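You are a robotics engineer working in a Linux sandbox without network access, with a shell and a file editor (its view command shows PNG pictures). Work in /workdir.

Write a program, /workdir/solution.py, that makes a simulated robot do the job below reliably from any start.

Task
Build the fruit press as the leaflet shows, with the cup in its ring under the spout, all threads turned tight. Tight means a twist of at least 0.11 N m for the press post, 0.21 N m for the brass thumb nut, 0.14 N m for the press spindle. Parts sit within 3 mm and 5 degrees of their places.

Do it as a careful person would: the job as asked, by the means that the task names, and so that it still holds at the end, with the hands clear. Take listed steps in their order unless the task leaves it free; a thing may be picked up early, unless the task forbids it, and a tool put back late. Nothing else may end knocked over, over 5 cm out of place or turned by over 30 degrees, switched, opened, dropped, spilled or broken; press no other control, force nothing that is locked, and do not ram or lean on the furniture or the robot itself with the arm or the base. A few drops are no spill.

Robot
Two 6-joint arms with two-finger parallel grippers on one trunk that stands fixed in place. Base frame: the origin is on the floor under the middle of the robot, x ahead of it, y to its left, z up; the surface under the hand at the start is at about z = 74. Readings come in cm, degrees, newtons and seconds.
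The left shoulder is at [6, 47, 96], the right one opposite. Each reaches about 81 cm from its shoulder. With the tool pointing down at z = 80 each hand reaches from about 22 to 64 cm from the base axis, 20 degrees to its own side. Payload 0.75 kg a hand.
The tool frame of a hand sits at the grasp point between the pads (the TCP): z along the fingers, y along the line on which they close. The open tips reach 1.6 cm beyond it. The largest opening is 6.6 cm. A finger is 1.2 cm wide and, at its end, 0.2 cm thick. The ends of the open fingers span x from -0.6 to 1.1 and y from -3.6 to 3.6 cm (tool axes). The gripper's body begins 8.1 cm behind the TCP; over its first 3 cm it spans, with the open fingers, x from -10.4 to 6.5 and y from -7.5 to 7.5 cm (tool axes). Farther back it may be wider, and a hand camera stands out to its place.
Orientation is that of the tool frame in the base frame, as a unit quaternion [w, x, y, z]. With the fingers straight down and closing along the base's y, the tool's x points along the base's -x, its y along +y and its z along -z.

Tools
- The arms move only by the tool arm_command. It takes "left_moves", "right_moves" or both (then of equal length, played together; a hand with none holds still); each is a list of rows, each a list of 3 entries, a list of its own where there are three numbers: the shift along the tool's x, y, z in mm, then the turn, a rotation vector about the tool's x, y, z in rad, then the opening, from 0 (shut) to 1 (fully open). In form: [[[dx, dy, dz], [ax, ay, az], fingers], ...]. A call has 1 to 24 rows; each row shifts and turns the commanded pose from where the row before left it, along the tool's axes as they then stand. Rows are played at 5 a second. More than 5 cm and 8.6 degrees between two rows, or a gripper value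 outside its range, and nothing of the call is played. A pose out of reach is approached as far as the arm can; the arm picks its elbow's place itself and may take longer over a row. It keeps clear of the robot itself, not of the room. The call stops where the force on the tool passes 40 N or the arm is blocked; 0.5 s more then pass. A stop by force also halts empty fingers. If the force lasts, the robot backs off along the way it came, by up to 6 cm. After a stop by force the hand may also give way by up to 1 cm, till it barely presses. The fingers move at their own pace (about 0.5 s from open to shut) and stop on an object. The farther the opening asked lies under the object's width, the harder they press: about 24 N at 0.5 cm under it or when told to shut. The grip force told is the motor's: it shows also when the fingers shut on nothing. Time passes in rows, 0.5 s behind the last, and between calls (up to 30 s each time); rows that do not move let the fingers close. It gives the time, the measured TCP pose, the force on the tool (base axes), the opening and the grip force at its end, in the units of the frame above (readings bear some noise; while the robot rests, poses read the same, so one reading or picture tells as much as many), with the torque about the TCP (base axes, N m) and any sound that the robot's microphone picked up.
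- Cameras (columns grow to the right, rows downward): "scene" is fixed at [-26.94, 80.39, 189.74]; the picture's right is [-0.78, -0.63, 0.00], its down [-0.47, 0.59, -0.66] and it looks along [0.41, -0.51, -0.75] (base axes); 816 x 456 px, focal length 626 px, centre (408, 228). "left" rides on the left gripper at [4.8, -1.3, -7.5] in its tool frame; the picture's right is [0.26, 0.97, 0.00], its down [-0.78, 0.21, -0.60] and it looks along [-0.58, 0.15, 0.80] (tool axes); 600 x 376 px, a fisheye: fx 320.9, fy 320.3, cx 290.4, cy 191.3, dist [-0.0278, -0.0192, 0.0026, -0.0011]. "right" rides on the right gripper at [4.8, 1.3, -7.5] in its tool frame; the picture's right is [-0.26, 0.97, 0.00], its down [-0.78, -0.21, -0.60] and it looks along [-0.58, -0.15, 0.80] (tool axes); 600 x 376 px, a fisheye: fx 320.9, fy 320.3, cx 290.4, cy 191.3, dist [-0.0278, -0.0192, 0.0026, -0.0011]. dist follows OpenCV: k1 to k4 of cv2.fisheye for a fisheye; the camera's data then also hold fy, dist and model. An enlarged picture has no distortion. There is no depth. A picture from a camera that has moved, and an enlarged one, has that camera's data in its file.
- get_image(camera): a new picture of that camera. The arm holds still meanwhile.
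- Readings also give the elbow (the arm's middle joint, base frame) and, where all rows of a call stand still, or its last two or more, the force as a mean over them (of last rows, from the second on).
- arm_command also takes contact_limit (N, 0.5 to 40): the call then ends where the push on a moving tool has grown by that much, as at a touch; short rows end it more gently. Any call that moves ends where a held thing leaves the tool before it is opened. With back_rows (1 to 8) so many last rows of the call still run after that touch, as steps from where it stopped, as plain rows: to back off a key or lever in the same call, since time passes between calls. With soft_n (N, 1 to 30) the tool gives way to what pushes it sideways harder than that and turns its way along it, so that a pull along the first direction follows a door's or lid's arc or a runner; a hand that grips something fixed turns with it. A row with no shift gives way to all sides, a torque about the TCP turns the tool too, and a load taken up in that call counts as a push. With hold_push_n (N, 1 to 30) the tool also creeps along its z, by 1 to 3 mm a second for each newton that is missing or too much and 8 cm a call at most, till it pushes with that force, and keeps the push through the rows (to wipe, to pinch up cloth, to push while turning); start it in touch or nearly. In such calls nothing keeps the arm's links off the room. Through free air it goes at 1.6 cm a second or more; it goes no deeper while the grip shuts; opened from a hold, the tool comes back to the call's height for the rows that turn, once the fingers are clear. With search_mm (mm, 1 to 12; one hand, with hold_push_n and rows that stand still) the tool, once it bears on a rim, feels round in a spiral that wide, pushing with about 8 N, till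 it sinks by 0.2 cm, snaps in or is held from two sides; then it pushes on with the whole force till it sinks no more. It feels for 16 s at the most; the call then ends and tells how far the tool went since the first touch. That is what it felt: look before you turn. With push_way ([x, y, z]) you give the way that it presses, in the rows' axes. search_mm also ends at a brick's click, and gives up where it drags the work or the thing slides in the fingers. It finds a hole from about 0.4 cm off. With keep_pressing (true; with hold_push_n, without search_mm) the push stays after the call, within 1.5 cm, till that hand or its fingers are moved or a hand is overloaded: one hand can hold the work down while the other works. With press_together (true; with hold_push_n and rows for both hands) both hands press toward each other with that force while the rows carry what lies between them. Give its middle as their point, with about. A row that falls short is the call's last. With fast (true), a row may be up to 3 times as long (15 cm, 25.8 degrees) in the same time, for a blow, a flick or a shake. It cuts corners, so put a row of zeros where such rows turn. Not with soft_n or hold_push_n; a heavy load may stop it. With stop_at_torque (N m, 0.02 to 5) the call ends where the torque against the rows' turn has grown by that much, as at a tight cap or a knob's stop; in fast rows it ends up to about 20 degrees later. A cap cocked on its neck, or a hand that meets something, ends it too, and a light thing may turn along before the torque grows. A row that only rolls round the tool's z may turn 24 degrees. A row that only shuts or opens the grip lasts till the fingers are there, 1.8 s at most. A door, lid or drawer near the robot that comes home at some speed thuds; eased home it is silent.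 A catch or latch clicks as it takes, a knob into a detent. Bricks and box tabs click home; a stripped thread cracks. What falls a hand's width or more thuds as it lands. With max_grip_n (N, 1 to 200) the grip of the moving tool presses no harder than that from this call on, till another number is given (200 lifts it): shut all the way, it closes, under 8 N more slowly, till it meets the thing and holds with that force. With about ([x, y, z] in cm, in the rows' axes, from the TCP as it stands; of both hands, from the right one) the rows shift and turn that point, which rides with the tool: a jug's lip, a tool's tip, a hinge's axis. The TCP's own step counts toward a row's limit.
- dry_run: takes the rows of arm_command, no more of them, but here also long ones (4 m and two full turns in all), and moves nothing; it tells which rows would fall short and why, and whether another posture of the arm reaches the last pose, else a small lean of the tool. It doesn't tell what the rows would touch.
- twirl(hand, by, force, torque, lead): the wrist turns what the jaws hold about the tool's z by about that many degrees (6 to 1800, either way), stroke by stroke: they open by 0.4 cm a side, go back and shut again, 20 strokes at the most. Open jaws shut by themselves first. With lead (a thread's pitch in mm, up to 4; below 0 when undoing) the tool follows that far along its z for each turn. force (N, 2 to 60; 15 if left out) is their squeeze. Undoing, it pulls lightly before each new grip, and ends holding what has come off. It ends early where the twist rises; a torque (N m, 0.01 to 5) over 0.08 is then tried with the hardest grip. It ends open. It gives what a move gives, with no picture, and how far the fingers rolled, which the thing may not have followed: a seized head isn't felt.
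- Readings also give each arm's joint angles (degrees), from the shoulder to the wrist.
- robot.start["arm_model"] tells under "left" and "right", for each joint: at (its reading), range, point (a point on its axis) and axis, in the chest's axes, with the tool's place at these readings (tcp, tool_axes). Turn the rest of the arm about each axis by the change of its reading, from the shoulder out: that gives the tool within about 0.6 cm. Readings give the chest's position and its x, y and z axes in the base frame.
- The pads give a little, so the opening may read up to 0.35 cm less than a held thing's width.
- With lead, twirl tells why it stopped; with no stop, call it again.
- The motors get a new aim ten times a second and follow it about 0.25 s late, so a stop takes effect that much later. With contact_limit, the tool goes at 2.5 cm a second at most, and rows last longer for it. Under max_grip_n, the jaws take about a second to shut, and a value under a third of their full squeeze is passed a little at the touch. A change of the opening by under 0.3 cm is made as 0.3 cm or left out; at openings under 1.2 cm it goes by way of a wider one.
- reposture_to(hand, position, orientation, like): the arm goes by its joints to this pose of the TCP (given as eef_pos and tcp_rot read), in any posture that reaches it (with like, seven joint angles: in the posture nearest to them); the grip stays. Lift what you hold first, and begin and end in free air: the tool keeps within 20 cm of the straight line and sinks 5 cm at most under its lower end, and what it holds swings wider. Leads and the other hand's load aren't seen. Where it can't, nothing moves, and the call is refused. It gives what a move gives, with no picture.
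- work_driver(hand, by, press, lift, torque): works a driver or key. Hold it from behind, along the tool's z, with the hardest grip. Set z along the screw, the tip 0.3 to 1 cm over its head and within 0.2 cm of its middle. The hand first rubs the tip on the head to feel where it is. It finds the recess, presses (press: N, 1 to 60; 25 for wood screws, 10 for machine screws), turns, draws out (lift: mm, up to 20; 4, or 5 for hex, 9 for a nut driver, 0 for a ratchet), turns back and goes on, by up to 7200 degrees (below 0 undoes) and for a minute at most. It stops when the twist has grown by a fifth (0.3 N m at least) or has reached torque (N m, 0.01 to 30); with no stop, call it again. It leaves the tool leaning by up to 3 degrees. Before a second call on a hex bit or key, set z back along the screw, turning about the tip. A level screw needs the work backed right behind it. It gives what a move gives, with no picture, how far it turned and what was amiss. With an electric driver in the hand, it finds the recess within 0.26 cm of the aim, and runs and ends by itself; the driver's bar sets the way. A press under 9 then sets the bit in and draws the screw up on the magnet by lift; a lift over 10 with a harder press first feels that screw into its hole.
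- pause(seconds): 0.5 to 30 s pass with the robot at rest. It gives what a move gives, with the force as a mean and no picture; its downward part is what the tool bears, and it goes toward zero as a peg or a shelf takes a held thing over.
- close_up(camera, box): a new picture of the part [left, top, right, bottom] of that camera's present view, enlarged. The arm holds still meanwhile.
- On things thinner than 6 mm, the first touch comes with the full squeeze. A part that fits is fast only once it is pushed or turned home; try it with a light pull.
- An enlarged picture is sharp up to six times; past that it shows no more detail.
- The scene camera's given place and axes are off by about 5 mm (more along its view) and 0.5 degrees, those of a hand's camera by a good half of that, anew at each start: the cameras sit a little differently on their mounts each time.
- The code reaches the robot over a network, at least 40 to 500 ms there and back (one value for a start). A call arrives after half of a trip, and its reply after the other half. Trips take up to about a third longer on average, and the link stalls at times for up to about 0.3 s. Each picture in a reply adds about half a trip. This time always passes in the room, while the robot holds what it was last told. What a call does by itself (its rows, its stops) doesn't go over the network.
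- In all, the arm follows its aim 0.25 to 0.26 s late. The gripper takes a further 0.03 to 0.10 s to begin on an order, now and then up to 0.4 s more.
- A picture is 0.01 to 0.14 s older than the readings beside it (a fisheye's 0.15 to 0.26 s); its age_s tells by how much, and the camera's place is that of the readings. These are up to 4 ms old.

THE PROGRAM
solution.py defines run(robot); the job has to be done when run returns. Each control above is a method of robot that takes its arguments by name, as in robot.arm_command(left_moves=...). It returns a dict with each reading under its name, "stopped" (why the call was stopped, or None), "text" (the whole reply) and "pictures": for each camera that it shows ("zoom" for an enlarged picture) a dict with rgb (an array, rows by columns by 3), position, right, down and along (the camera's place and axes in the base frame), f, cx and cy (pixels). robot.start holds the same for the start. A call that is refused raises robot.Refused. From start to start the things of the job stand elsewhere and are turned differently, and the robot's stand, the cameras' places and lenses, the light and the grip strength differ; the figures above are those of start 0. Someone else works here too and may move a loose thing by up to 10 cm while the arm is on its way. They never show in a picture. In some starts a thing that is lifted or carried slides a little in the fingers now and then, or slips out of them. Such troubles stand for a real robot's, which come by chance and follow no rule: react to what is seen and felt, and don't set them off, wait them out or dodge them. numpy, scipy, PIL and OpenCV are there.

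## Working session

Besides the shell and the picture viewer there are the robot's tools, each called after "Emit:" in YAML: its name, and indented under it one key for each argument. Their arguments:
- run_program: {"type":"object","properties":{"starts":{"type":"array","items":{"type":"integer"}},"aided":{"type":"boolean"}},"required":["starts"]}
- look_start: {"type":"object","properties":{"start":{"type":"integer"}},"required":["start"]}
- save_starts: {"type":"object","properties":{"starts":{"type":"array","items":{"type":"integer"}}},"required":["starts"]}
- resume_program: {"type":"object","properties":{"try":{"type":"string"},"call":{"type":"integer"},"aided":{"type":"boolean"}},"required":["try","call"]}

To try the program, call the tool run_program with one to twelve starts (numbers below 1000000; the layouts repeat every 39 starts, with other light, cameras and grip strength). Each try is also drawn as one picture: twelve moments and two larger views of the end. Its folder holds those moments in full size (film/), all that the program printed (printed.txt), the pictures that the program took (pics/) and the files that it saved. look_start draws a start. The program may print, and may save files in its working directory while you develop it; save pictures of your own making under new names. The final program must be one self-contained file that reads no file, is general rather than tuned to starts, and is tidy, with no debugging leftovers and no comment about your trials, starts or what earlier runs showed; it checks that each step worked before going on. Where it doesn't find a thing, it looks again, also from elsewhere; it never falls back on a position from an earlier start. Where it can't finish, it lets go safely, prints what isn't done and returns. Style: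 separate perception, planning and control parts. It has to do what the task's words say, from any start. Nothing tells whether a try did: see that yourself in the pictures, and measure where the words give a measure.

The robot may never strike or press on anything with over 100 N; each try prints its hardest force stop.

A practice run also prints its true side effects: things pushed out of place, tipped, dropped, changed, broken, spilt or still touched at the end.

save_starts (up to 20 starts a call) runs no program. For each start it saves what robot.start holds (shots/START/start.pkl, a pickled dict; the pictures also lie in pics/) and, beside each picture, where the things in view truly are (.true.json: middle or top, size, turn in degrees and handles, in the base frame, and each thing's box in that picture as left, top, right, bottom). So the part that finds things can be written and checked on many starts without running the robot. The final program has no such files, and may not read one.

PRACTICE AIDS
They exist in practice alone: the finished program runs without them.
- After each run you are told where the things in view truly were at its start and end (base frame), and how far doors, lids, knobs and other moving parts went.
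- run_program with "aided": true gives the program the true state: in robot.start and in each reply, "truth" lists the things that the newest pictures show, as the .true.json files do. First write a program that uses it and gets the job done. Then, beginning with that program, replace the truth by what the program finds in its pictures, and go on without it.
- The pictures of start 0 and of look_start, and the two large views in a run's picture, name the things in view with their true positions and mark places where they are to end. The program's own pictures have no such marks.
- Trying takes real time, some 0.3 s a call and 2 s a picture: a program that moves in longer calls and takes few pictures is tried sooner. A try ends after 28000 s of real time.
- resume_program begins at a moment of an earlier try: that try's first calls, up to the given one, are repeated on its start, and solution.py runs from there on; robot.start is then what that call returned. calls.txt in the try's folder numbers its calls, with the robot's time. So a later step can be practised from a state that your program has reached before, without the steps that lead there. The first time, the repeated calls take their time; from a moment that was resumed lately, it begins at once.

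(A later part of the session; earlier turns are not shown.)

```bash
cd /workdir; cat src/c_parts.py
```

```text
# ======================================================================================================================
# The parts, each in a frame at the middle of its underside
# ======================================================================================================================

TABLE, WALL_TOP = 74.0, 115.5
PLATFORM = block((-30, 17.4), (-63, 63), (0, 83.6))


def rectangle(x, y):
    return np.array([(x[0], y[0]), (x[1], y[0]), (x[1], y[1]), (x[0], y[1])], float)


def polygon(apothem, count):
    angles = np.arange(count) * 2 * np.pi / count
    return np.c_[np.cos(angles), np.sin(angles)] * apothem / np.cos(np.pi / count)


def both(half):
    return -half, half


def balls_in(solids):
    """Balls that roughly fill some solids."""
    balls = []
    for middle, half, bore in solids:
        if bore > 0 or (bore == 0 and half[0] > 1.5 * half[2]):
            radius = max(0.45, min(half[2], (half[0] - bore) / 2))
            rim = half[0] - min(radius, (half[0] - bore) / 2)
            spots = [(*at, z) for at in polygon(rim, 14) * np.cos(np.pi / 14) for z in {*both(max(0, half[2] - radius))}]
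        else:
            radius = half.min()
            spots = itertools.product(*(np.linspace(*both(h - radius), math.ceil(min(12, h / radius - 0.1))) for h in half))
        balls += [(*moved(middle, spot), radius) for spot in spots]
    return np.array(balls).reshape(-1, 4)


def leaning(height, raised):
    """The ways in which fingers that come a little from one side tip a part as they shut on it at some height."""
    return [shift(z=raised) @ turn("x", lean) @ shift(z=-height) for lean in (*both(7), *both(11))]


Grip = namedtuple("Grip", "tool width cost")
ALL_TILTS, TOP_TILTS = np.arange(-130, 131, 10), np.r_[-60:0:10, 0:66:5]


class Shape:
    """What a part is like: points on its edges, round sides, spots of colour, the solids that fill it and its grips.

    An edge's sign tells that it is brighter on its left (1) or right (-1); a key edge is level and easy to see."""

    def __init__(self, spacing, period=360, weight=0.0, least_support=0.45):
        self.spacing, self.period, self.weight, self.least_support = spacing, period, weight, least_support
        self.edges, self.rounds, self.spots, self.solids, self.grips = np.zeros((0, 8)), [], [], [], []
        self.symmetries, self.leans = turn("z", np.arange(0, 360, period or 10)), []
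        self.lying, self.rests, self.stance = self, [], np.eye(4)

    def _add(self, points, ways, sign, key, frame):
        rows = np.c_[moved(frame, points), ways @ frame[:3, :3].T, np.tile([sign, key], (len(points), 1))]
        self.edges = np.vstack([self.edges, rows])

    def line(self, start, end, sign=0, key=False, frame=np.eye(4)):
        way = np.subtract(end, start)
        count = max(3, round(norm(way) / self.spacing))
        shares = (np.arange(count)[:, None] + 1) / (count + 1)
        self._add(start + way * shares, np.tile(way / norm(way), (count, 1)), sign, key, frame)

    def loop(self, corners, z, sign=0, key=False, frame=np.eye(4)):
        for start, end in zip(corners, np.roll(corners, -1, 0)):
            self.line((*start, z), (*end, z), sign, key, frame)

    def circle(self, radius, z, sign=0, key=False, frame=np.eye(4), span=180):
        count = max(10, round(radius * np.radians(2 * span) / self.spacing))
        angles = np.radians(span) * ((2 * np.arange(count) + 1) / count - 1)
        cos, sin = np.cos(angles), np.sin(angles)
        self._add(np.c_[radius * cos, radius * sin, 0 * cos + z], np.c_[-sin, cos, 0 * cos], sign, key, frame)

    def box(self, x, y, z, key=False, frame=np.eye(4)):
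        self.solids.append(block(x, y, z, frame))
        self.loop(rectangle(x, y), z[0], frame=frame)
        self.loop(rectangle(x, y), z[1], key=key, frame=frame)
        for corner in rectangle(x, y):
            self.line((*corner, z[0]), (*corner, z[1]), frame=frame)

    def side(self, radius, z, bore=0.0, frame=np.eye(4), sign=0):
        self.solids.append(tube(radius, z, bore, frame))
        self.rounds.append((frame, radius, np.linspace(*z, max(2, round(np.ptp(z) / self.spacing)) + 2)[1:-1], sign))

    def rod(self, radius, z, bore=0.0, key=False, frame=np.eye(4)):
        self.side(radius, z, bore, frame)
        self.circle(radius, z[0], frame=frame)
        self.circle(radius, z[1], key=key, frame=frame)
        if bore:
            self.circle(bore, z[1], key=key, frame=frame)

    def paint(self, colour, corners, z):
        self.spots += [(colour, np.array([*corner, z])) for corner in corners]

    def grip(self, width, place, bearings, tilts, depth, cost=0.0):
        """Grips across a width at a place, as far as the hand keeps clear of the rest of the part."""
        tools = pinching(place, *grid(bearings, tilts), depth)
        balls = np.vstack([finger_balls(width + 0.6), body_balls("left"), body_balls("right")])
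        rooms = [Solids(self.solids).clearance(moved(tools @ shift(z=-back), balls[:, :3]), balls[:, 3], 1) for back in (0, 1, 3)]
        self.grips += [Grip(tool, width, cost) for tool in tools[np.min(rooms, 0) > 0.18]]

    def joined(self, others):
        """This shape together with others, each given with its pose."""
        whole = Shape(self.spacing, self.period)
        for shape, frame in [(self, np.eye(4)), *others]:
            rows = np.c_[moved(frame, shape.edges[:, :3]), shape.edges[:, 3:6] @ frame[:3, :3].T, shape.edges[:, 6:]]
            whole.edges = np.vstack([whole.edges, rows])
            whole.rounds += [(frame @ inner, *rest) for inner, *rest in shape.rounds]
            whole.spots += [(colour, moved(frame, point)) for colour, point in shape.spots]
            whole.solids += placed(frame, shape.solids)
        return whole

    def laid(self, rest):
        """How this shape looks when it lies in one of its rests."""
        shape = Shape(self.spacing).joined([(self.lying, rest)])
        shape.edges[:, 7] = 0
        return shape

    def corners(self):
        return np.vstack([corners_of(solid) for solid in self.solids])

    def keys(self):
        """Points and directions of the key edges; where none are named, of the level ones that show from above."""
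        if self.edges[:, 7].any():
            return self.edges[self.edges[:, 7] > 0]
        points, ways, _ = self.outline(300 * UP)
        return np.c_[points, ways][(np.abs(ways[:, 2]) < 0.4) & ~Solids(self.solids).hide(300 * UP, points)]

    @property
    def middle(self):
        return (self.corners.min(0) + self.corners.max(0)) / 2

    def outline(self, eye):
        """Points, directions and signs of all edges, with those that the round sides show to this eye."""
        rows = [self.edges[:, :7]]
        for frame, radius, heights, sign in self.rounds:
            x, y, _ = moved(inv(frame), eye)
            for side in (1, -1) if math.hypot(x, y) > radius else ():
                angle = math.atan2(y, x) + side * math.acos(radius / math.hypot(x, y))
                points = np.c_[np.tile([radius * math.cos(angle), radius * math.sin(angle)], (len(heights), 1)), heights]
                rows.append(np.c_[moved(frame, points), np.tile([*(side * frame[:3, 2]), sign], (len(heights), 1))])
        rows = np.vstack(rows)
        return rows[:, :3], rows[:, 3:6], rows[:, 6]


BOARD_TOP, TRAY_FLOOR, LUG_TOP, SLOT_TOP, STUD_TOP = 1.2, 5.68, 6.98, 7.49, 8.1
SLOT_RADIUS, STUD_SPAN, RING_PLACE = 5.9, 10.8, -12.2
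SLOT_BEARINGS = (54, 18, -18, -54, -90), (-126, -162, 162, 126, 90)
STAVE_HALF, STAVE_LENGTH = (0.5, 1.45), 9.8
POST_SHOULDER, POST_LENGTH, YOKE_HEIGHT, BUSH_TOP, BAR_HEIGHT = 11.2, 13.8, 1.55, 2.0, 8.07


def base_shape():
    shape = Shape(0.7)
    shape.circle(8.79, 6.99, key=True, span=165)
    shape.circle(8.38, 6.99, -1, span=165)
    shape.circle(8.78, 4.98, span=165)
    shape.loop(polygon(6.84, 10), SLOT_TOP, 1, key=True)
    shape.loop(polygon(5.05, 10), SLOT_TOP, -1, key=True)
    shape.loop(polygon(5.05, 10), TRAY_FLOOR, 1)
    for bearing in sum(SLOT_BEARINGS, ()):
        shape.loop(rectangle((5.364, 6.433), both(1.495)), SLOT_TOP, -1, frame=turn("z", bearing))
        shape.solids.append(block((5.05, 6.84), both(1.9), (TRAY_FLOOR, SLOT_TOP), turn("z", bearing)))
    shape.loop(rectangle((-15.87, 9.89), both(13.4)), BOARD_TOP - 0.03, key=True)
    shape.circle(2.99, BOARD_TOP, -1, key=True, frame=shift(RING_PLACE))
    shape.circle(3.3, BOARD_TOP, 1, frame=shift(RING_PLACE))
    for side in (1, -1):
        for x in both(1.43):
            shape.line((x, side * 8.8, 6.85), (x, side * 12.32, 6.85), key=True)
            shape.line((x, side * 8.8, 5.17), (x, side * 12.32, 5.17))
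        shape.line((-1.43, side * 12.32, 6.85), (1.43, side * 12.32, 6.85), key=True)
        shape.solids.append(block(both(1.43), (side * 8.4, side * 12.32), (5.17, 6.85)))
        shape.side(0.36, (LUG_TOP, STUD_TOP), frame=shift(y=side * STUD_SPAN))
        shape.circle(0.3, STUD_TOP, frame=shift(y=side * STUD_SPAN))
        for y in (1.33, 0.97):
            shape.line((-8.8, side * y, 6.65), (-11.2, side * y, 6.65))
        for x in (-14.45, 8.46):
            shape.circle(0.41, BOARD_TOP + 0.1, frame=shift(x, side * 11.97))
        shape.paint("red", [(0, side * 9.5), (-10, side * 0.6)], LUG_TOP)
        shape.paint("wood", [(-14, side * 9), (-9, side * 11), (-14, side * 5), (7, side * 11)], BOARD_TOP)
    shape.solids += [tube(8.79, (5.0, 6.99), 8.38), tube(8.79, (5.0, TRAY_FLOOR)), tube(6.5, (BOARD_TOP, 5.0)),
                     block((-11.2, -8.6), both(1.33), (5.0, 6.65)), block((-15.87, 9.89), both(13.4), (0, BOARD_TOP - 0.03))]
    shape.paint("red", [*polygon(3, 8), *polygon(1.2, 4)], TRAY_FLOOR + 0.8)
    return shape


def stave_shape():
    shape, (x, y) = Shape(0.6, 180, weight=0.25), STAVE_HALF
    shape.solids.append(block(both(x), both(y), (0.1, STAVE_LENGTH - 0.1)))
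    for z in (0.15, STAVE_LENGTH - 0.15):
        shape.loop(rectangle(both(x), both(y)), z)
    shape.loop(rectangle(both(x - 0.15), both(y - 0.15)), STAVE_LENGTH, key=True)
    for corner in rectangle(both(x), both(y)):
        shape.line((*corner, 0.15), (*corner, STAVE_LENGTH - 0.15))
    shape.lying, shape.rests = shape.joined([]), [shift(-4.9, 0, x) @ turn("y", 90)]
    shape.lying.spots += [("wood", np.array([-x, aside, z])) for aside in both(0.7) for z in (1, 4.9, 8.8)]
    shape.paint("wood", [(0, 0)], STAVE_LENGTH)
    for aside in (-0.5, 0, 0.5):
        shape.grip(2 * x, (0, aside, STAVE_LENGTH - 1.1), [90], TOP_TILTS, 0.8, abs(aside) / 2)
    shape.grip(2 * y, (0, 0, STAVE_LENGTH - 1.0), [0], TOP_TILTS, 0.7, 0.5)
    shape.grip(2 * y, (0, 0, STAVE_LENGTH - 0.45), [0], TOP_TILTS, 0.3, 1.0)
    shape.grip(2 * y, (0, 0, STAVE_LENGTH - 3.0), [0], ALL_TILTS, 0.3, 1.5)
    shape.grip(2 * x, (0, 0, STAVE_LENGTH - 3.0), [90], ALL_TILTS, 0.8, 1.0)
    upside_down = shift(z=STAVE_LENGTH) @ turn("x", 180)
    shape.symmetries = np.concatenate([shape.symmetries, upside_down @ shape.symmetries])
    return shape


def stave_rack_shape():
    shape = Shape(0.7, 180)
    shape.box(both(10.76), both(5.3), (0, 2.58), key=True)
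    shape.paint("wood", [(x, y) for x in (-10, -6.3, -2.1, 2.1, 6.3, 10) for y in (-4.5, 0, 4.5)], 2.58)
    return shape


def ram_shape():
    shape = Shape(0.5, 0, weight=0.6)
    shape.rod(4.88, (0, 1.3), key=True)
    shape.side(1.39, (1.3, 10.6))
    shape.circle(1.39, 1.3)
    shape.side(1.5, (10.6, 11.2))
    shape.circle(1.5, 10.6)
    shape.circle(1.42, 11.2, key=True)
    shape.lying, shape.rests = shape.joined([]), [shift(-4, 0, 5.04) @ turn("y", 108.85)]
    shape.lying.spots += [("wood", z * UP) for z in (1, 3, 5, 7, 9)]
    shape.paint("wood", polygon(3.6, 8), 1.3)
    shape.paint("plain", polygon(0.4, 3), 11.2)
    shape.grip(2.9, (0, 0, 10.3), [0], TOP_TILTS, 0.8)
    shape.grip(2.8, (0, 0, 6.5), [0], ALL_TILTS, 0.7, 0.5)
    return shape


def cup_shape():
    shape = Shape(0.4, 0, weight=0.4)
    shape.side(2.68, (0, 3.1), 2.5)
    shape.circle(2.68, 0.05)
    shape.rod(2.78, (3.11, 3.4), 2.5, key=True)
    shape.solids.append(tube(2.68, (0, 0.2)))
    shape.paint("plain", polygon(1.5, 6), 3.4)
    shape.grip(5.45, (0, 0, 2.5), [0], TOP_TILTS, 0.6)
    shape.grip(5.45, (0, 0, 2.75), [0], np.arange(40, 61, 3), 0.45, 0.7)
    shape.leans = leaning(2.6, 2.6)
    return shape


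def hoop_shape():
    shape = Shape(0.6, 180, weight=0.6)
    shape.side(7.09, (0, 1.6), 6.75)
    shape.solids.append(tube(7.09, (1.3, 1.6), 5.56))
    shape.circle(7.09, 0)
    shape.circle(7.09, 1.6, key=True)
    shape.circle(5.56, 1.6, key=True)
    for side in (1, -1):
        shape.box(both(1.15), sorted((side * 7.0, side * 8.8)), (0.35, 1.55), key=True)
        shape.paint("dark", [(x, side * y) for x in both(0.5) for y in (7.6, 8.3)], 1.6)
    shape.paint("dark", polygon(6.1, 12), 1.6)
    shape.paint("light", [*polygon(3, 4), *polygon(9, 6)], 1.6)
    for bearing in range(-72, 73, 36):
        shape.grip(1.53, moved(turn("z", bearing), (6.32, 0, 1.4)), [bearing + 90], TOP_TILTS, 0.45)
    shape.grip(2.3, (0, 8.1, 1.0), [90], TOP_TILTS, 0.5, 3.5)
    return shape


def yoke_shape():
    shape = Shape(0.6, 180, weight=1.2)
    shape.box(both(12.4), both(1.5), (0, YOKE_HEIGHT), key=True)
    shape.rod(1.4, (YOKE_HEIGHT, BUSH_TOP), 0.75, key=True)
    for side in (1, -1):
        shape.circle(0.44, YOKE_HEIGHT, -1, frame=shift(side * STUD_SPAN))
        shape.paint("red", [(side * x, y) for x in (3, 6, 9, 11.8) for y in both(0.8)], YOKE_HEIGHT)
    for x in (-4.5, -2.5, 0, 2.5, 4.5):
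        shape.grip(3.0, (x, 0, 0.9), [0], TOP_TILTS, 0.5, abs(x) / 2.5)
    shape.leans = leaning(0.9, 1.05)
    return shape


def post_rack_shape():
    shape = Shape(0.6, 180)
    shape.box(both(12.9), both(2.8), (0, 2.8), key=True)
    shape.paint("wood", [(x, y) for x in (-12.1, -8.3, -2.5, 2.5, 8.3, 12.1) for y in both(1.9)], 2.8)
    return shape


def post_shape():
    shape = Shape(0.5, 0, weight=0.9)
    shape.rod(0.9, (0, POST_SHOULDER))
    shape.side(0.38, (POST_SHOULDER, POST_LENGTH - 0.1))
    shape.circle(0.3, POST_LENGTH)
    shape.lying, shape.rests = shape.joined([]), [shift(-6.5, 0, 0.9) @ turn("y", 90)]
    shape.lying.spots += [("metal", z * UP) for z in (1, 4, 7, 10)]
    shape.paint("plain", polygon(0.5, 3), POST_SHOULDER)
    shape.grip(1.8, (0, 0, 10.3), [0], ALL_TILTS, 0.6)
    shape.grip(1.8, (0, 0, 6.0), [0], ALL_TILTS, 0.6, 0.3)
    return shape


def nut_shape():
    shape = Shape(0.35, 0, weight=0.3)
    shape.rod(0.92, (0, 0.4))
    shape.side(1.5, (0.45, 1.45), 0.44)
    shape.circle(1.41, 1.5, key=True)
    shape.circle(0.44, 1.5, key=True)
    shape.paint("wood", polygon(0.8, 3), 1.5)
    shape.grip(3.0, (0, 0, 1.05), [0], TOP_TILTS, 0.5)
    return shape


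def spindle_shape(shine=0):
    """With shine, the metal is taken to be brighter than the shade that surrounds it on the bench."""
    shape = Shape(0.4, 180, weight=0.8, least_support=0.37)
    shape.side(0.68, (0.15, 6.9), sign=shine)
    shape.circle(0.48, 0)
    shape.side(1.29, (6.95, 9.05), sign=-shine)
    for z in (6.9, 9.1):
        shape.circle(1.17, z)
    for side in (1, -1):
        shape.side(0.49, (1.3, 4.13), frame=shift(z=BAR_HEIGHT) @ turn("y", side * 90), sign=shine)
        shape.circle(0.42, 4.17, frame=shift(z=BAR_HEIGHT) @ turn("y", side * 90))
    for z in (7.5, 8.5):
        shape.paint("dark", [(x, 0) for x in both(0.6)], z)
    if shine:
        shape.paint("metal", [(x, 0) for x in (*both(2.4), *both(3.4))], BAR_HEIGHT)
        shape.spots += [("metal", z * UP) for z in (1, 2.5, 4, 5.5)]
        return shape
    shape.grip(2.6, (0, 0, BAR_HEIGHT + 0.15), np.arange(-30, 31, 15), TOP_TILTS, 1.1)
    for z, cost in ((5.4, 0.7), (4.0, 1.2)):
        shape.grip(1.4, (0, 0, z), np.arange(0, 180, 15), ALL_TILTS, 0.45, cost)
    shape.lying, shape.rests = spindle_shape(shine=1), [shift(-5, 0, 0.65) @ turn("y", 85) @ turn("z", 90)]
    shape.stance = shape.rests[0]
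    return shape


def leaflet_shape():
    shape, lean = Shape(1.5), turn("y", 30)
    shape.solids += [block((0, 0.3), both(21), (0, 29.7), lean), block((6, 17), both(21), (0, 10))]
    for z in (0, 29.7):
        shape.line((0, -21, z), (0, 21, z), key=True, frame=lean)
    for y in both(21):
        shape.line((0, y, 0), (0, y, 29.7), frame=lean)
    for z in (0.8, 28.9):
        shape.spots += [("paper", moved(lean, (0, y, z))) for y in (-20.3, -15, -10, -5, 0, 20.3)]
    shape.spots += [("paper", moved(lean, (0, y, 15))) for y in both(20.4)]
    return shape


def room_solids(press):
    """The bench, the robot's own platform and the low walls that stand to the left of the press and behind it."""
    x, y = press[:2, 3]
    return [block((x - 21.6, 200), both(200), (0, TABLE - 0.15)), PLATFORM,
            block((-100, 200), (y + 65.5, y + 78), (0, WALL_TOP)), block((x + 53, x + 66), both(200), (0, WALL_TOP))]


BASE, STAVE, STAVE_RACK, RAM, CUP = base_shape(), stave_shape(), stave_rack_shape(), ram_shape(), cup_shape()
HOOP, YOKE, POST_RACK, POST, NUT = hoop_shape(), yoke_shape(), post_rack_shape(), post_shape(), nut_shape()
SPINDLE, LEAFLET = spindle_shape(), leaflet_shape()
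SPINDLE_SEAT = shift(z=0.5)
STAVE_SEATS = [shift(4.2 * i, 2.8 * j, 0.8) for j in (1, -1) for i in range(-2, 3)]
POST_SEATS = [shift(10.5 * side, 0, 2.8) for side in (1, -1)]
NUT_SEATS = [shift(5.6 * side, 0, 2.8) for side in (1, -1)]

# How a round part is held for turning, and a thread: turns from its first to its end, cm a turn, N m when tight.
Hold = namedtuple("Hold", "width height depth")
Thread = namedtuple("Thread", "hold turns pitch twist")
POST_THREAD, NUT_THREAD = Thread(Hold(1.8, 10.3, 0.8), 4, 0.125, 0.11), Thread(Hold(3.0, 1.05, 0.5), 6.5, 0.125, 0.21)
SPINDLE_THREAD = Thread(None, 4, 0.6, 0.14)
STAVE_TOP, YOKE_LEVEL = TRAY_FLOOR + STAVE_LENGTH, LUG_TOP + POST_SHOULDER
POST_TOP = LUG_TOP + POST_LENGTH


class Target(namedtuple("Target", "name seats costs mouth hover play thread lead_in", defaults=[UP, 0.1, None, 0])):
    """Where a part is to go in the press: the poses at which it may be let go and their costs, the height at which it
    first meets the press, the shift from there to where it hovers, by how much it may miss the mouth, its thread and
    how far that has to be turned before the part stays on it."""

    @property
    def home(self):
        return self.seats[0] @ shift(z=-self.thread.turns * self.thread.pitch if self.thread else 0)

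    def way_out(self, frame):
        """The shift that takes a part from a pose by its seat to where it hovers."""
        return self.hover + UP * max(0, self.mouth - frame[2, 3])

    def within(self, press):
        return self._replace(seats=[press @ seat for seat in self.seats], mouth=self.mouth + press[2, 3])

    def holds(self, shape, frame):
        """Whether a part with this pose sits in its place, or on the thread that leads there."""
        offs = inv(self.seats[0]) @ frame @ shape.symmetries
        off = offs[gap_between(np.eye(4), offs)[1].argmin()]
        askew = gap_between(np.eye(4), off)[1] if shape.period and not self.thread else lean_of(off)
        return norm(off[:2, 3]) < 0.3 and askew < 5 and (self.home - self.seats[0])[2, 3] - 0.3 < off[2, 3] < 0.25


def stave_target(bearing):
    seat = turn("z", bearing) @ shift(SLOT_RADIUS, 0, TRAY_FLOOR)
    return Target(f"stave at {bearing} degrees", [seat, shift(z=1.15) @ seat], [0, 0.5], SLOT_TOP, play=0.12)


def post_target(hand):
    return Target(f"{hand} post", [shift(0, SIDES[hand] * STUD_SPAN, LUG_TOP + 0.5)], [0], STUD_TOP, thread=POST_THREAD)


def nut_target(hand):
    seat = shift(0, SIDES[hand] * STUD_SPAN, YOKE_LEVEL + YOKE_HEIGHT + 0.8)
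    return Target(f"{hand} nut", [seat], [0], POST_TOP, thread=NUT_THREAD)


HOOP_TARGET = Target("hoop", shift(z=STAVE_TOP - np.array([1.35, 0.4])), [0, 0], STAVE_TOP, play=0.15)
RAM_TARGET = Target("ram", [shift(z=TRAY_FLOOR)], [0], SLOT_TOP, 9.8 * UP, 0.13)
YOKE_TARGET = Target("yoke", [standing(0, 0, YOKE_LEVEL, 90)], [0], POST_TOP)
SPINDLE_TARGET = Target("spindle", standing(0, 0, YOKE_LEVEL + 1.08, np.arange(0, 180, 15)), [0] * 12,
                        YOKE_LEVEL + BUSH_TOP, play=0.13, thread=SPINDLE_THREAD, lead_in=45)
CUP_TARGET = Target("cup", [shift(RING_PLACE, 0, BOARD_TOP)], [0], BOARD_TOP, np.array([-3.0, 0, 1.0]), 0.13)

# The leaflet's steps, in its order.
STEPS = [*((STAVE, stave_target(bearing)) for bearing in sum(SLOT_BEARINGS, ())), (HOOP, HOOP_TARGET), (RAM, RAM_TARGET),
         *((POST, post_target(hand)) for hand in SIDES), (YOKE, YOKE_TARGET), *((NUT, nut_target(hand)) for hand in SIDES),
         (SPINDLE, SPINDLE_TARGET), (CUP, CUP_TARGET)]
```

```bash
cd /workdir; cat src/d_vision.py
```

```text
# ======================================================================================================================
# Perception: from pictures to poses
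# ======================================================================================================================

Fit = namedtuple("Fit", "pose information support seen")


class Picture:
    """A pinhole picture, the pose of its camera, and what is known to stand in the way."""

    def __init__(self, data):
        self.rgb = data["rgb"]
        self.stated = pose(data["position"], squared_up(np.stack([data["right"], data["down"], data["along"]], 1)))
        self.camera = self.stated
        self.focal, self.centre = data["f"], np.array([data["cx"], data["cy"]]) - 0.5
        self.size = np.array(self.rgb.shape[1::-1])
        self.covered = np.zeros(self.rgb.shape[:2], np.uint8)
        self.hiders = []
        self.light = cv2.GaussianBlur((self.rgb / np.float32(128)) ** np.float32(2.2), (0, 0), 0.8)

    def pixels(self, points):
        """Where points that are given in the camera's frame lie in the picture."""
        return points[..., :2] / points[..., 2:].clip(0.3) * self.focal + self.centre

    def cover(self, corners, margin):
        """Marks the hull of some points, given in the camera's frame, as hiding what lies behind it."""
        hull = cv2.convexHull(self.pixels(corners).clip(-2e4, 2e4).astype(np.int32))
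        cv2.fillConvexPoly(self.covered, hull, 1)
        cv2.polylines(self.covered, [hull], True, 1, 2 * max(1, round(margin)))

    def shows(self, frame, points, solids=()):
        """Which points of a part with this pose and these solids can be seen."""
        local = moved(inv(self.camera) @ frame, points)
        pixels = self.pixels(local)
        shown = (local[:, 2] > 1) & (pixels > 4).all(1) & (pixels < self.size - 5).all(1)
        shown[shown] = self.covered[pixels[shown, 1].astype(int), pixels[shown, 0].astype(int)] == 0
        obstacles = placed(frame, solids) + self.hiders
        if obstacles and shown.any():
            shown[shown] = ~Solids(obstacles).hide(self.camera[:3, 3], moved(frame, points[shown]))
        return shown

    def colours(self):
        """How well each pixel passes for each colour that the parts have, from 0 to 255."""
        rgb = cv2.GaussianBlur(self.rgb, (0, 0), 1.0).astype(np.float32) + 4
        ratios = np.log(rgb[..., :2] / rgb[..., 1:])
        grey = (np.abs(ratios).max(2) < 0.2) & (rgb[..., 1] > 70) & (self.covered == 0)
        bench = np.median(rgb[grey], 0) if grey.sum() > 500 else np.full(3, 130.0)
        red, green, blue = np.moveaxis(np.log(rgb / bench), 2, 0)

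        def above(value, low, high):
            return ((value - low) / (high - low)).clip(0, 1).astype(np.float32)

        warm, reddish = above(red - blue, 0.2, 0.4), above(red - 3 * green + 2 * blue, -0.2, 0.1)
        bright = above(np.maximum(red, green), -0.65, -0.4)
        shares = {"red": warm * reddish, "wood": warm * (1 - reddish), "plain": 1 - warm, "light": bright,
                  "metal": (1 - warm) * above(cv2.dilate(green, np.ones((3, 3))), -0.45, -0.05),
                  "dark": (1 - warm) * (1 - bright), "paper": above(red - blue, 0.04, 0.1) * above(blue, -0.6, -0.4)}
        return {name: (255 * share).astype(np.uint8) for name, share in shares.items()}

    def profiles(self, pixels, normals, signs, steps):
        """Along the normal of each pixel: how steeply the light changes, and the contrast where that peaks."""
        profile = 0
        for aside in (-1.5, 0, 1.5):
            at = (pixels + aside * normals[:, ::-1] * [1, -1])[:, None] + normals[:, None] * steps[:, None]
            profile = profile + cv2.remap(self.light, at.astype(np.float32), None, cv2.INTER_LINEAR,
                                          borderMode=cv2.BORDER_REPLICATE) / 3
        slope = np.gradient(profile, steps[1] - steps[0], axis=1)
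        strength = np.where(signs[:, None] * slope[..., 0] < 0, 0, norm(slope, axis=2))
        peak = np.zeros(strength.shape, bool)
        peak[:, 1:-1] = (strength[:, 1:-1] >= strength[:, 2:]) & (strength[:, 1:-1] >= strength[:, :-2])
        return strength, peak * strength / np.sqrt(profile.mean(2) + 0.02) * 64

    def edges_across(self, pixels, normals, signs, reach):
        """For each pixel the offset along its normal to the likeliest edge within reach, and that edge's contrast."""
        steps = np.arange(-reach - 0.5, reach + 0.51, 0.5)
        strength, contrast = self.profiles(pixels, normals, signs, steps)
        best = (np.sqrt(contrast) * np.exp(-0.8 * (steps / reach) ** 2)).argmax(1).clip(1, len(steps) - 2)
        before, at, after = (strength[np.arange(len(pixels)), best + k] for k in (-1, 0, 1))
        offsets = steps[best] + (0.25 * (before - after) / np.minimum(before - 2 * at + after, -1e-6)).clip(-0.5, 0.5)
        return offsets, contrast[np.arange(len(pixels)), best]


def sureness(contrast):
    return ((contrast - 2) / 6).clip(0, 1)


def projected(pictures, shape, frame):
    """The visible edges of a posed shape: for each picture their pixels, normals and signs, and for all of them
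    how they move along their normals with a twist of the shape."""
    outlines, rates = [], [np.zeros((0, 6))]
    for picture in pictures:
        view = inv(picture.camera) @ frame
        points, ways, signs = shape.outline(inv(view)[:3, 3])
        shown = picture.shows(frame, points, shape.solids)
        if shown.any():
            points, local = points[shown], moved(view, points[shown])
            pixels = picture.pixels(local)
            along = picture.pixels(local + 0.01 * ways[shown] @ view[:3, :3].T) - pixels
            normals = along[:, ::-1] * [1, -1] / (norm(along, axis=1, keepdims=True) + 1e-12)
            pull = np.c_[normals, -(normals * local[:, :2]).sum(1) / local[:, 2]] * picture.focal / local[:, 2:] @ view[:3, :3]
            outlines.append((picture, pixels, normals, signs[shown]))
            rates.append(np.c_[pull, np.cross(points, pull)])
    return outlines, np.vstack(rates)


def likely_twists(pictures, shape, guess, doubt, count):
    """Draws twists of a guessed pose from their covariance and breeds those that put most edges on the pictures'."""
    outlines, rates = projected(pictures, shape, guess)
    if len(rates) < 8:
        return [np.zeros(6)]
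    scatter = math.sqrt(np.einsum("ni,ij,nj->n", rates, doubt, rates).mean())
    reach, random = int(min(150, 4 * scatter + 6)), np.random.default_rng(0)
    merit = np.vstack([np.sqrt(sureness(picture.profiles(*outline, np.arange(-reach, reach + 1.0))[1]))
                       for picture, *outline in outlines]).astype(np.float32)
    chosen = random.permutation(len(rates))[:220]
    rates, merit = rates[chosen], merit[chosen]
    prior, metric = inv(doubt), rates.T @ rates / len(rates)
    twists = np.vstack([np.zeros(6), 1.3 * random.multivariate_normal(np.zeros(6), doubt, 3000)])
    for blur in np.geomspace(max(2.0, scatter / 3.5), 1.5, 4):
        soft = np.max([np.roll(merit, k, 1) * (1 - (k / (1.8 * blur)) ** 2) for k in range(-int(1.8 * blur), int(1.8 * blur) + 1)], 0)
        soft -= 0.7 * soft.mean(1, keepdims=True)
        columns = (twists @ rates.T + reach + 0.5).astype(int).clip(0, 2 * reach)
        scores = soft[np.arange(len(rates)), columns].mean(1) - np.einsum("ni,ij,nj->n", twists, prior, twists) / 250
        best = twists[np.argsort(-scores)[:60]]
        steps = random.multivariate_normal(np.zeros(6), inv(4 * prior + 10 * metric / blur ** 2), (24, len(best)))
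        twists = np.vstack([best, *(best + steps)])
    distinct = [best[0]]
    for twist in best:
        if len(distinct) < count and all((twist - other) @ metric @ (twist - other) > 6 for other in distinct):
            distinct.append(twist)
    return distinct


def refine(pictures, shape, guess, prior, frame):
    """Moves a shape from a pose that is nearly right till its edges lie on the pictures'."""
    for reach in (6, 4.5, 3.5, 2.5, 2):
        outlines, rates = projected(pictures, shape, frame)
        if not outlines:
            return Fit(frame, np.zeros((6, 6)), 0.0, 0)
        offsets, contrast = np.hstack([picture.edges_across(*outline, reach) for picture, *outline in outlines])
        twist, known = np.zeros(6), to_twist(inv(guess) @ frame)
        for width in (0.7, 0.45, 0.3):
            trust = sureness(contrast) / (1 + ((offsets - rates @ twist) / (width * reach)) ** 2) ** 2 / (0.45 * reach) ** 2
            information = rates.T @ (rates * trust[:, None])
            twist = np.linalg.solve(information + prior, rates.T @ (trust * offsets) - prior @ known)
        frame = frame @ from_twist(twist)
    agreeing = np.sqrt(sureness(contrast)) * np.exp(-0.5 * ((offsets - rates @ twist) / 0.8) ** 2)
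    return Fit(frame, information, agreeing.mean(), len(offsets))


def fit_shape(pictures, shape, guess, doubt):
    """The pose in which a shape agrees best with some pictures, given a guess and the covariance of its twist."""
    prior = inv(doubt)

    def merit(fit):
        twist = to_twist(inv(guess) @ fit.pose)
        return fit.support - twist @ prior @ twist / 250

    fits = []
    for twist in likely_twists(pictures, shape, guess, doubt, 3):
        if not fits or max(fit.support for fit in fits) < 0.8:
            fits.append(refine(pictures, shape, guess, prior, guess @ from_twist(twist)))
    return max(fits, key=merit)


def colour_support(picture, shape, frame):
    """The share of a posed shape's visible spots that have their colour, for the colour that does worst."""
    points, shares = np.array([point for _, point in shape.spots]), {}
    pixels = picture.pixels(moved(inv(picture.camera) @ frame, points)).round().astype(int)
    for (colour, _), (x, y), shown in zip(shape.spots, pixels, picture.shows(frame, points)):
        if shown:
            shares.setdefault(colour, []).append(picture.colours[colour][y, x] / 255)
    return min(map(np.mean, shares.values()), default=0.0)


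def likely_places(picture, shape, area, yaws=None, level=TABLE, cell=0.3, count=4):
    """Poses at which an upright shape may stand in the area (middle, half sizes), judged by key edges and colours.

    The picture is laid flat at each height that matters, so that moving the shape only shifts its pattern."""
    keys = shape.keys[np.linspace(0, len(shape.keys) - 1, min(len(shape.keys), 110)).astype(int)]
    spots = np.array([point for _, point in shape.spots])
    border = int(norm(np.vstack([keys[:, :2], spots[:, :2]]), axis=1).max() / cell) + 2
    middle, half = np.asarray(area[0][:2]), (np.ones(2) * area[1] / cell).astype(int)
    x, y = np.meshgrid(*(middle[i] + cell * np.arange(-half[i] - border, half[i] + border + 1) for i in (0, 1)))
    soft = cv2.GaussianBlur(picture.rgb, (0, 0), max(0.5, 0.45 * cell * picture.focal / norm(picture.camera[:3, 3] - [*middle, level])))
    layers = {}

    def layer(z):
        if z not in layers:
            at = picture.pixels(moved(inv(picture.camera), np.stack([x, y, 0 * x + level + z], -1))).astype(np.float32)
            hidden = cv2.dilate(cv2.remap(picture.covered, at, None, cv2.INTER_NEAREST, borderValue=1), np.ones((3, 3)))
            flat = cv2.remap(soft, at, None, cv2.INTER_LINEAR).astype(np.float32)
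            slopes = cv2.Sobel(flat, -1, 1, 0) / 8, cv2.Sobel(flat, -1, 0, 1) / 8
            across = [np.abs(slopes[1] * math.cos(a) - slopes[0] * math.sin(a)).max(2) for a in np.arange(8) * np.pi / 8]
            maps = {k: cv2.GaussianBlur((across[k] - across[k - 4]) / (across[k] + across[k - 4] + 4), (0, 0), 0.6)
                    for k in range(8)}
            maps.update({name: cv2.remap(picture.colours[name], at, None, cv2.INTER_LINEAR) / np.float32(255) - 0.7
                         for name in {name for name, _ in shape.spots}})
            layers[z] = {name: np.where(hidden, np.float32(0), values) for name, values in maps.items()}
        return layers[z]

    yaws = (np.arange(0, shape.period, 4.0) if shape.period else [0.0]) if yaws is None else yaws
    scores = np.zeros((len(yaws), 2 * half[1] + 1, 2 * half[0] + 1), np.float32)
    for score, yaw in zip(scores, yaws):
        ways = np.round((np.degrees(np.arctan2(keys[:, 4], keys[:, 3])) + yaw) / 22.5).astype(int) % 8
        for points, names in ((keys[:, :3], ways), (spots, [name for name, _ in shape.spots])):
            total = np.zeros_like(score)
            for (u, v), z, name in zip(np.round(moved(turn("z", yaw), points)[:, :2] / cell).astype(int) + border,
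                                       np.round(points[:, 2] * 2) / 2, names):
                total += layer(z)[name][v:v + score.shape[0], u:u + score.shape[1]]
            score += total / len(points)
    best, turned, places = scores.max(0), scores.argmax(0), []
    for _ in range(count):
        v, u = np.unravel_index(best.argmax(), best.shape)
        if best[v, u] > 0:
            places.append((best[v, u], standing(*(middle + cell * ([u, v] - half)), level, yaws[turned[v, u]])))
        cv2.circle(best, (int(u), int(v)), int(1.5 / cell), -1.0, -1)
    return places


def fisheye_slopes(lens, pixels):
    """The directions, as slopes against the camera's axis, in which pixels of a hand's camera look."""
    plain = (pixels - [lens["cx"], lens["cy"]]) / [lens["f"], lens["fy"]]
    bent = angle = norm(plain, axis=-1, keepdims=True) + 1e-9
    for _ in range(6):
        angle = bent / np.polyval([*lens["dist"][::-1], 1], angle ** 2)
    return plain / bent * np.tan(angle)


class Zoom:
    """Chooses the box of a hand's camera whose enlargement, the square round its corners, holds a given field."""

    def __init__(self, lens):
        height, width = lens["rgb"].shape[:2]
        columns = [span for span in itertools.combinations(range(0, width + 1, 20), 2) if span[1] - span[0] >= 80]
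        rows = [span for span in itertools.combinations(range(0, height + 1, 25), 2) if span[1] - span[0] >= 50]
        self.boxes = np.array([(left, top, right, bottom) for left, right in columns for top, bottom in rows])
        slopes = fisheye_slopes(lens, self.boxes[:, [[0, 1], [2, 1], [0, 3], [2, 3]]])
        self.middles, self.halves = (slopes.min(1) + slopes.max(1)) / 2, np.ptp(slopes, axis=1).max(1) / 2

    def box_for(self, points, margin):
        slopes = (points[:, :2] / points[:, 2:].clip(0.3)).clip(-2, 2)
        needed = np.maximum(self.middles - slopes.min(0), slopes.max(0) - self.middles).max(1) + margin
        return self.boxes[(self.halves + 8 * (needed - self.halves).clip(0)).argmin()].tolist()


Sighting = namedtuple("Sighting", "hand joints press whitening")


class Calibration:
    """Where the press stands, and by how much both arms are off their drawing.

    All of it is solved together from the poses in which the hands' cameras have seen the press."""

    DOUBT = np.r_[12, 12, 0.03, 2, np.tile([1.2, 0.6, 0.6, 3.5, 2, 3.5, 0.3, 0.3, 0.6, 0.005, 0.005, 0.005,
                                            0.25, 0.3, 0.2, 0.005, 0.005, 0.002], 2)]
    OWN = {"left": slice(4, 22), "right": slice(22, 40)}
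    SLACK = spread(0.05, 0.1)

    def __init__(self, mounts):
        self.chains, self.sightings = {hand: Chain(hand, mount) for hand, mount in mounts.items()}, []
        self.expected = np.r_[48, 5, TABLE, np.zeros(37)]
        self.values, self.covariance = self.expected.copy(), np.diag(self.DOUBT ** 2)

    @property
    def press(self):
        return standing(*self.values[:4])

    def expect(self, place, within):
        self.values[:2] = self.expected[:2] = place
        self.covariance[[0, 1], [0, 1]] = within ** 2

    def _misses(self, hand, joints, seen):
        """How far off the press is expected from where a camera sees it, and how that changes with each value."""
        chain, own = Chain(hand, self.chains[hand].stated_mount), self.OWN[hand]

        def miss(values):
            return to_twist(inv(chain.adjust(values[own]).camera(joints) @ seen) @ standing(*values[:4]))

        at, steps = miss(self.values), np.diag(1e-4 * self.DOUBT)
        rates = np.zeros(at.shape + self.values.shape)
        for k in np.r_[0:4, own]:
            rates[..., k] = (miss(self.values + steps[k]) - at) / steps[k, k]
        return at, rates

    def doubt(self, hand, joints):
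        """The covariance of the press's pose, as a hand's camera will see it at these joint readings."""
        seen = inv(self.chains[hand].camera(joints)) @ self.press
        rates, carry = self._misses(hand, joints, seen)[1], adjoint(inv(seen))
        return rates @ self.covariance @ rates.T + carry @ self.SLACK @ carry.T

    def add(self, hand, joints, seen, information):
        """Takes in a sighting, in place of those from much the same posture."""
        carry = adjoint(inv(seen))
        noise = inv(information / 4 + inv(spread(10, 30))) + carry @ self.SLACK @ carry.T
        self.sightings = [s for s in self.sightings if s.hand != hand or np.abs(s.joints - joints).max() > 3]
        self.sightings.append(Sighting(hand, joints, seen, np.linalg.cholesky(inv(noise)).T))
        groups = [(hand, *(np.array([s[k] for s in self.sightings if s.hand == hand]) for k in (1, 2, 3)))
                  for hand in sorted({s.hand for s in self.sightings})]
        for softness in (np.inf, 8.0, 4.0):
            misses = [(whitening, *self._misses(hand, joints, seen)) for hand, joints, seen, whitening in groups]
            at = np.vstack([np.einsum("nij,nj->ni", whitening, miss) for whitening, miss, _ in misses])
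            rates = np.vstack([whitening @ rates for whitening, _, rates in misses])
            trust = 1 / (1 + (at ** 2).sum(1) / softness ** 2)
            self.covariance = inv(np.einsum("n,nij,nik->jk", trust, rates, rates) + np.diag(self.DOUBT ** -2.0))
            self.values = self.values - self.covariance @ (np.einsum("n,nij,ni->j", trust, rates, at)
                                                           + (self.values - self.expected) / self.DOUBT ** 2)
        for hand, chain in self.chains.items():
            chain.adjust(self.values[self.OWN[hand]])
```

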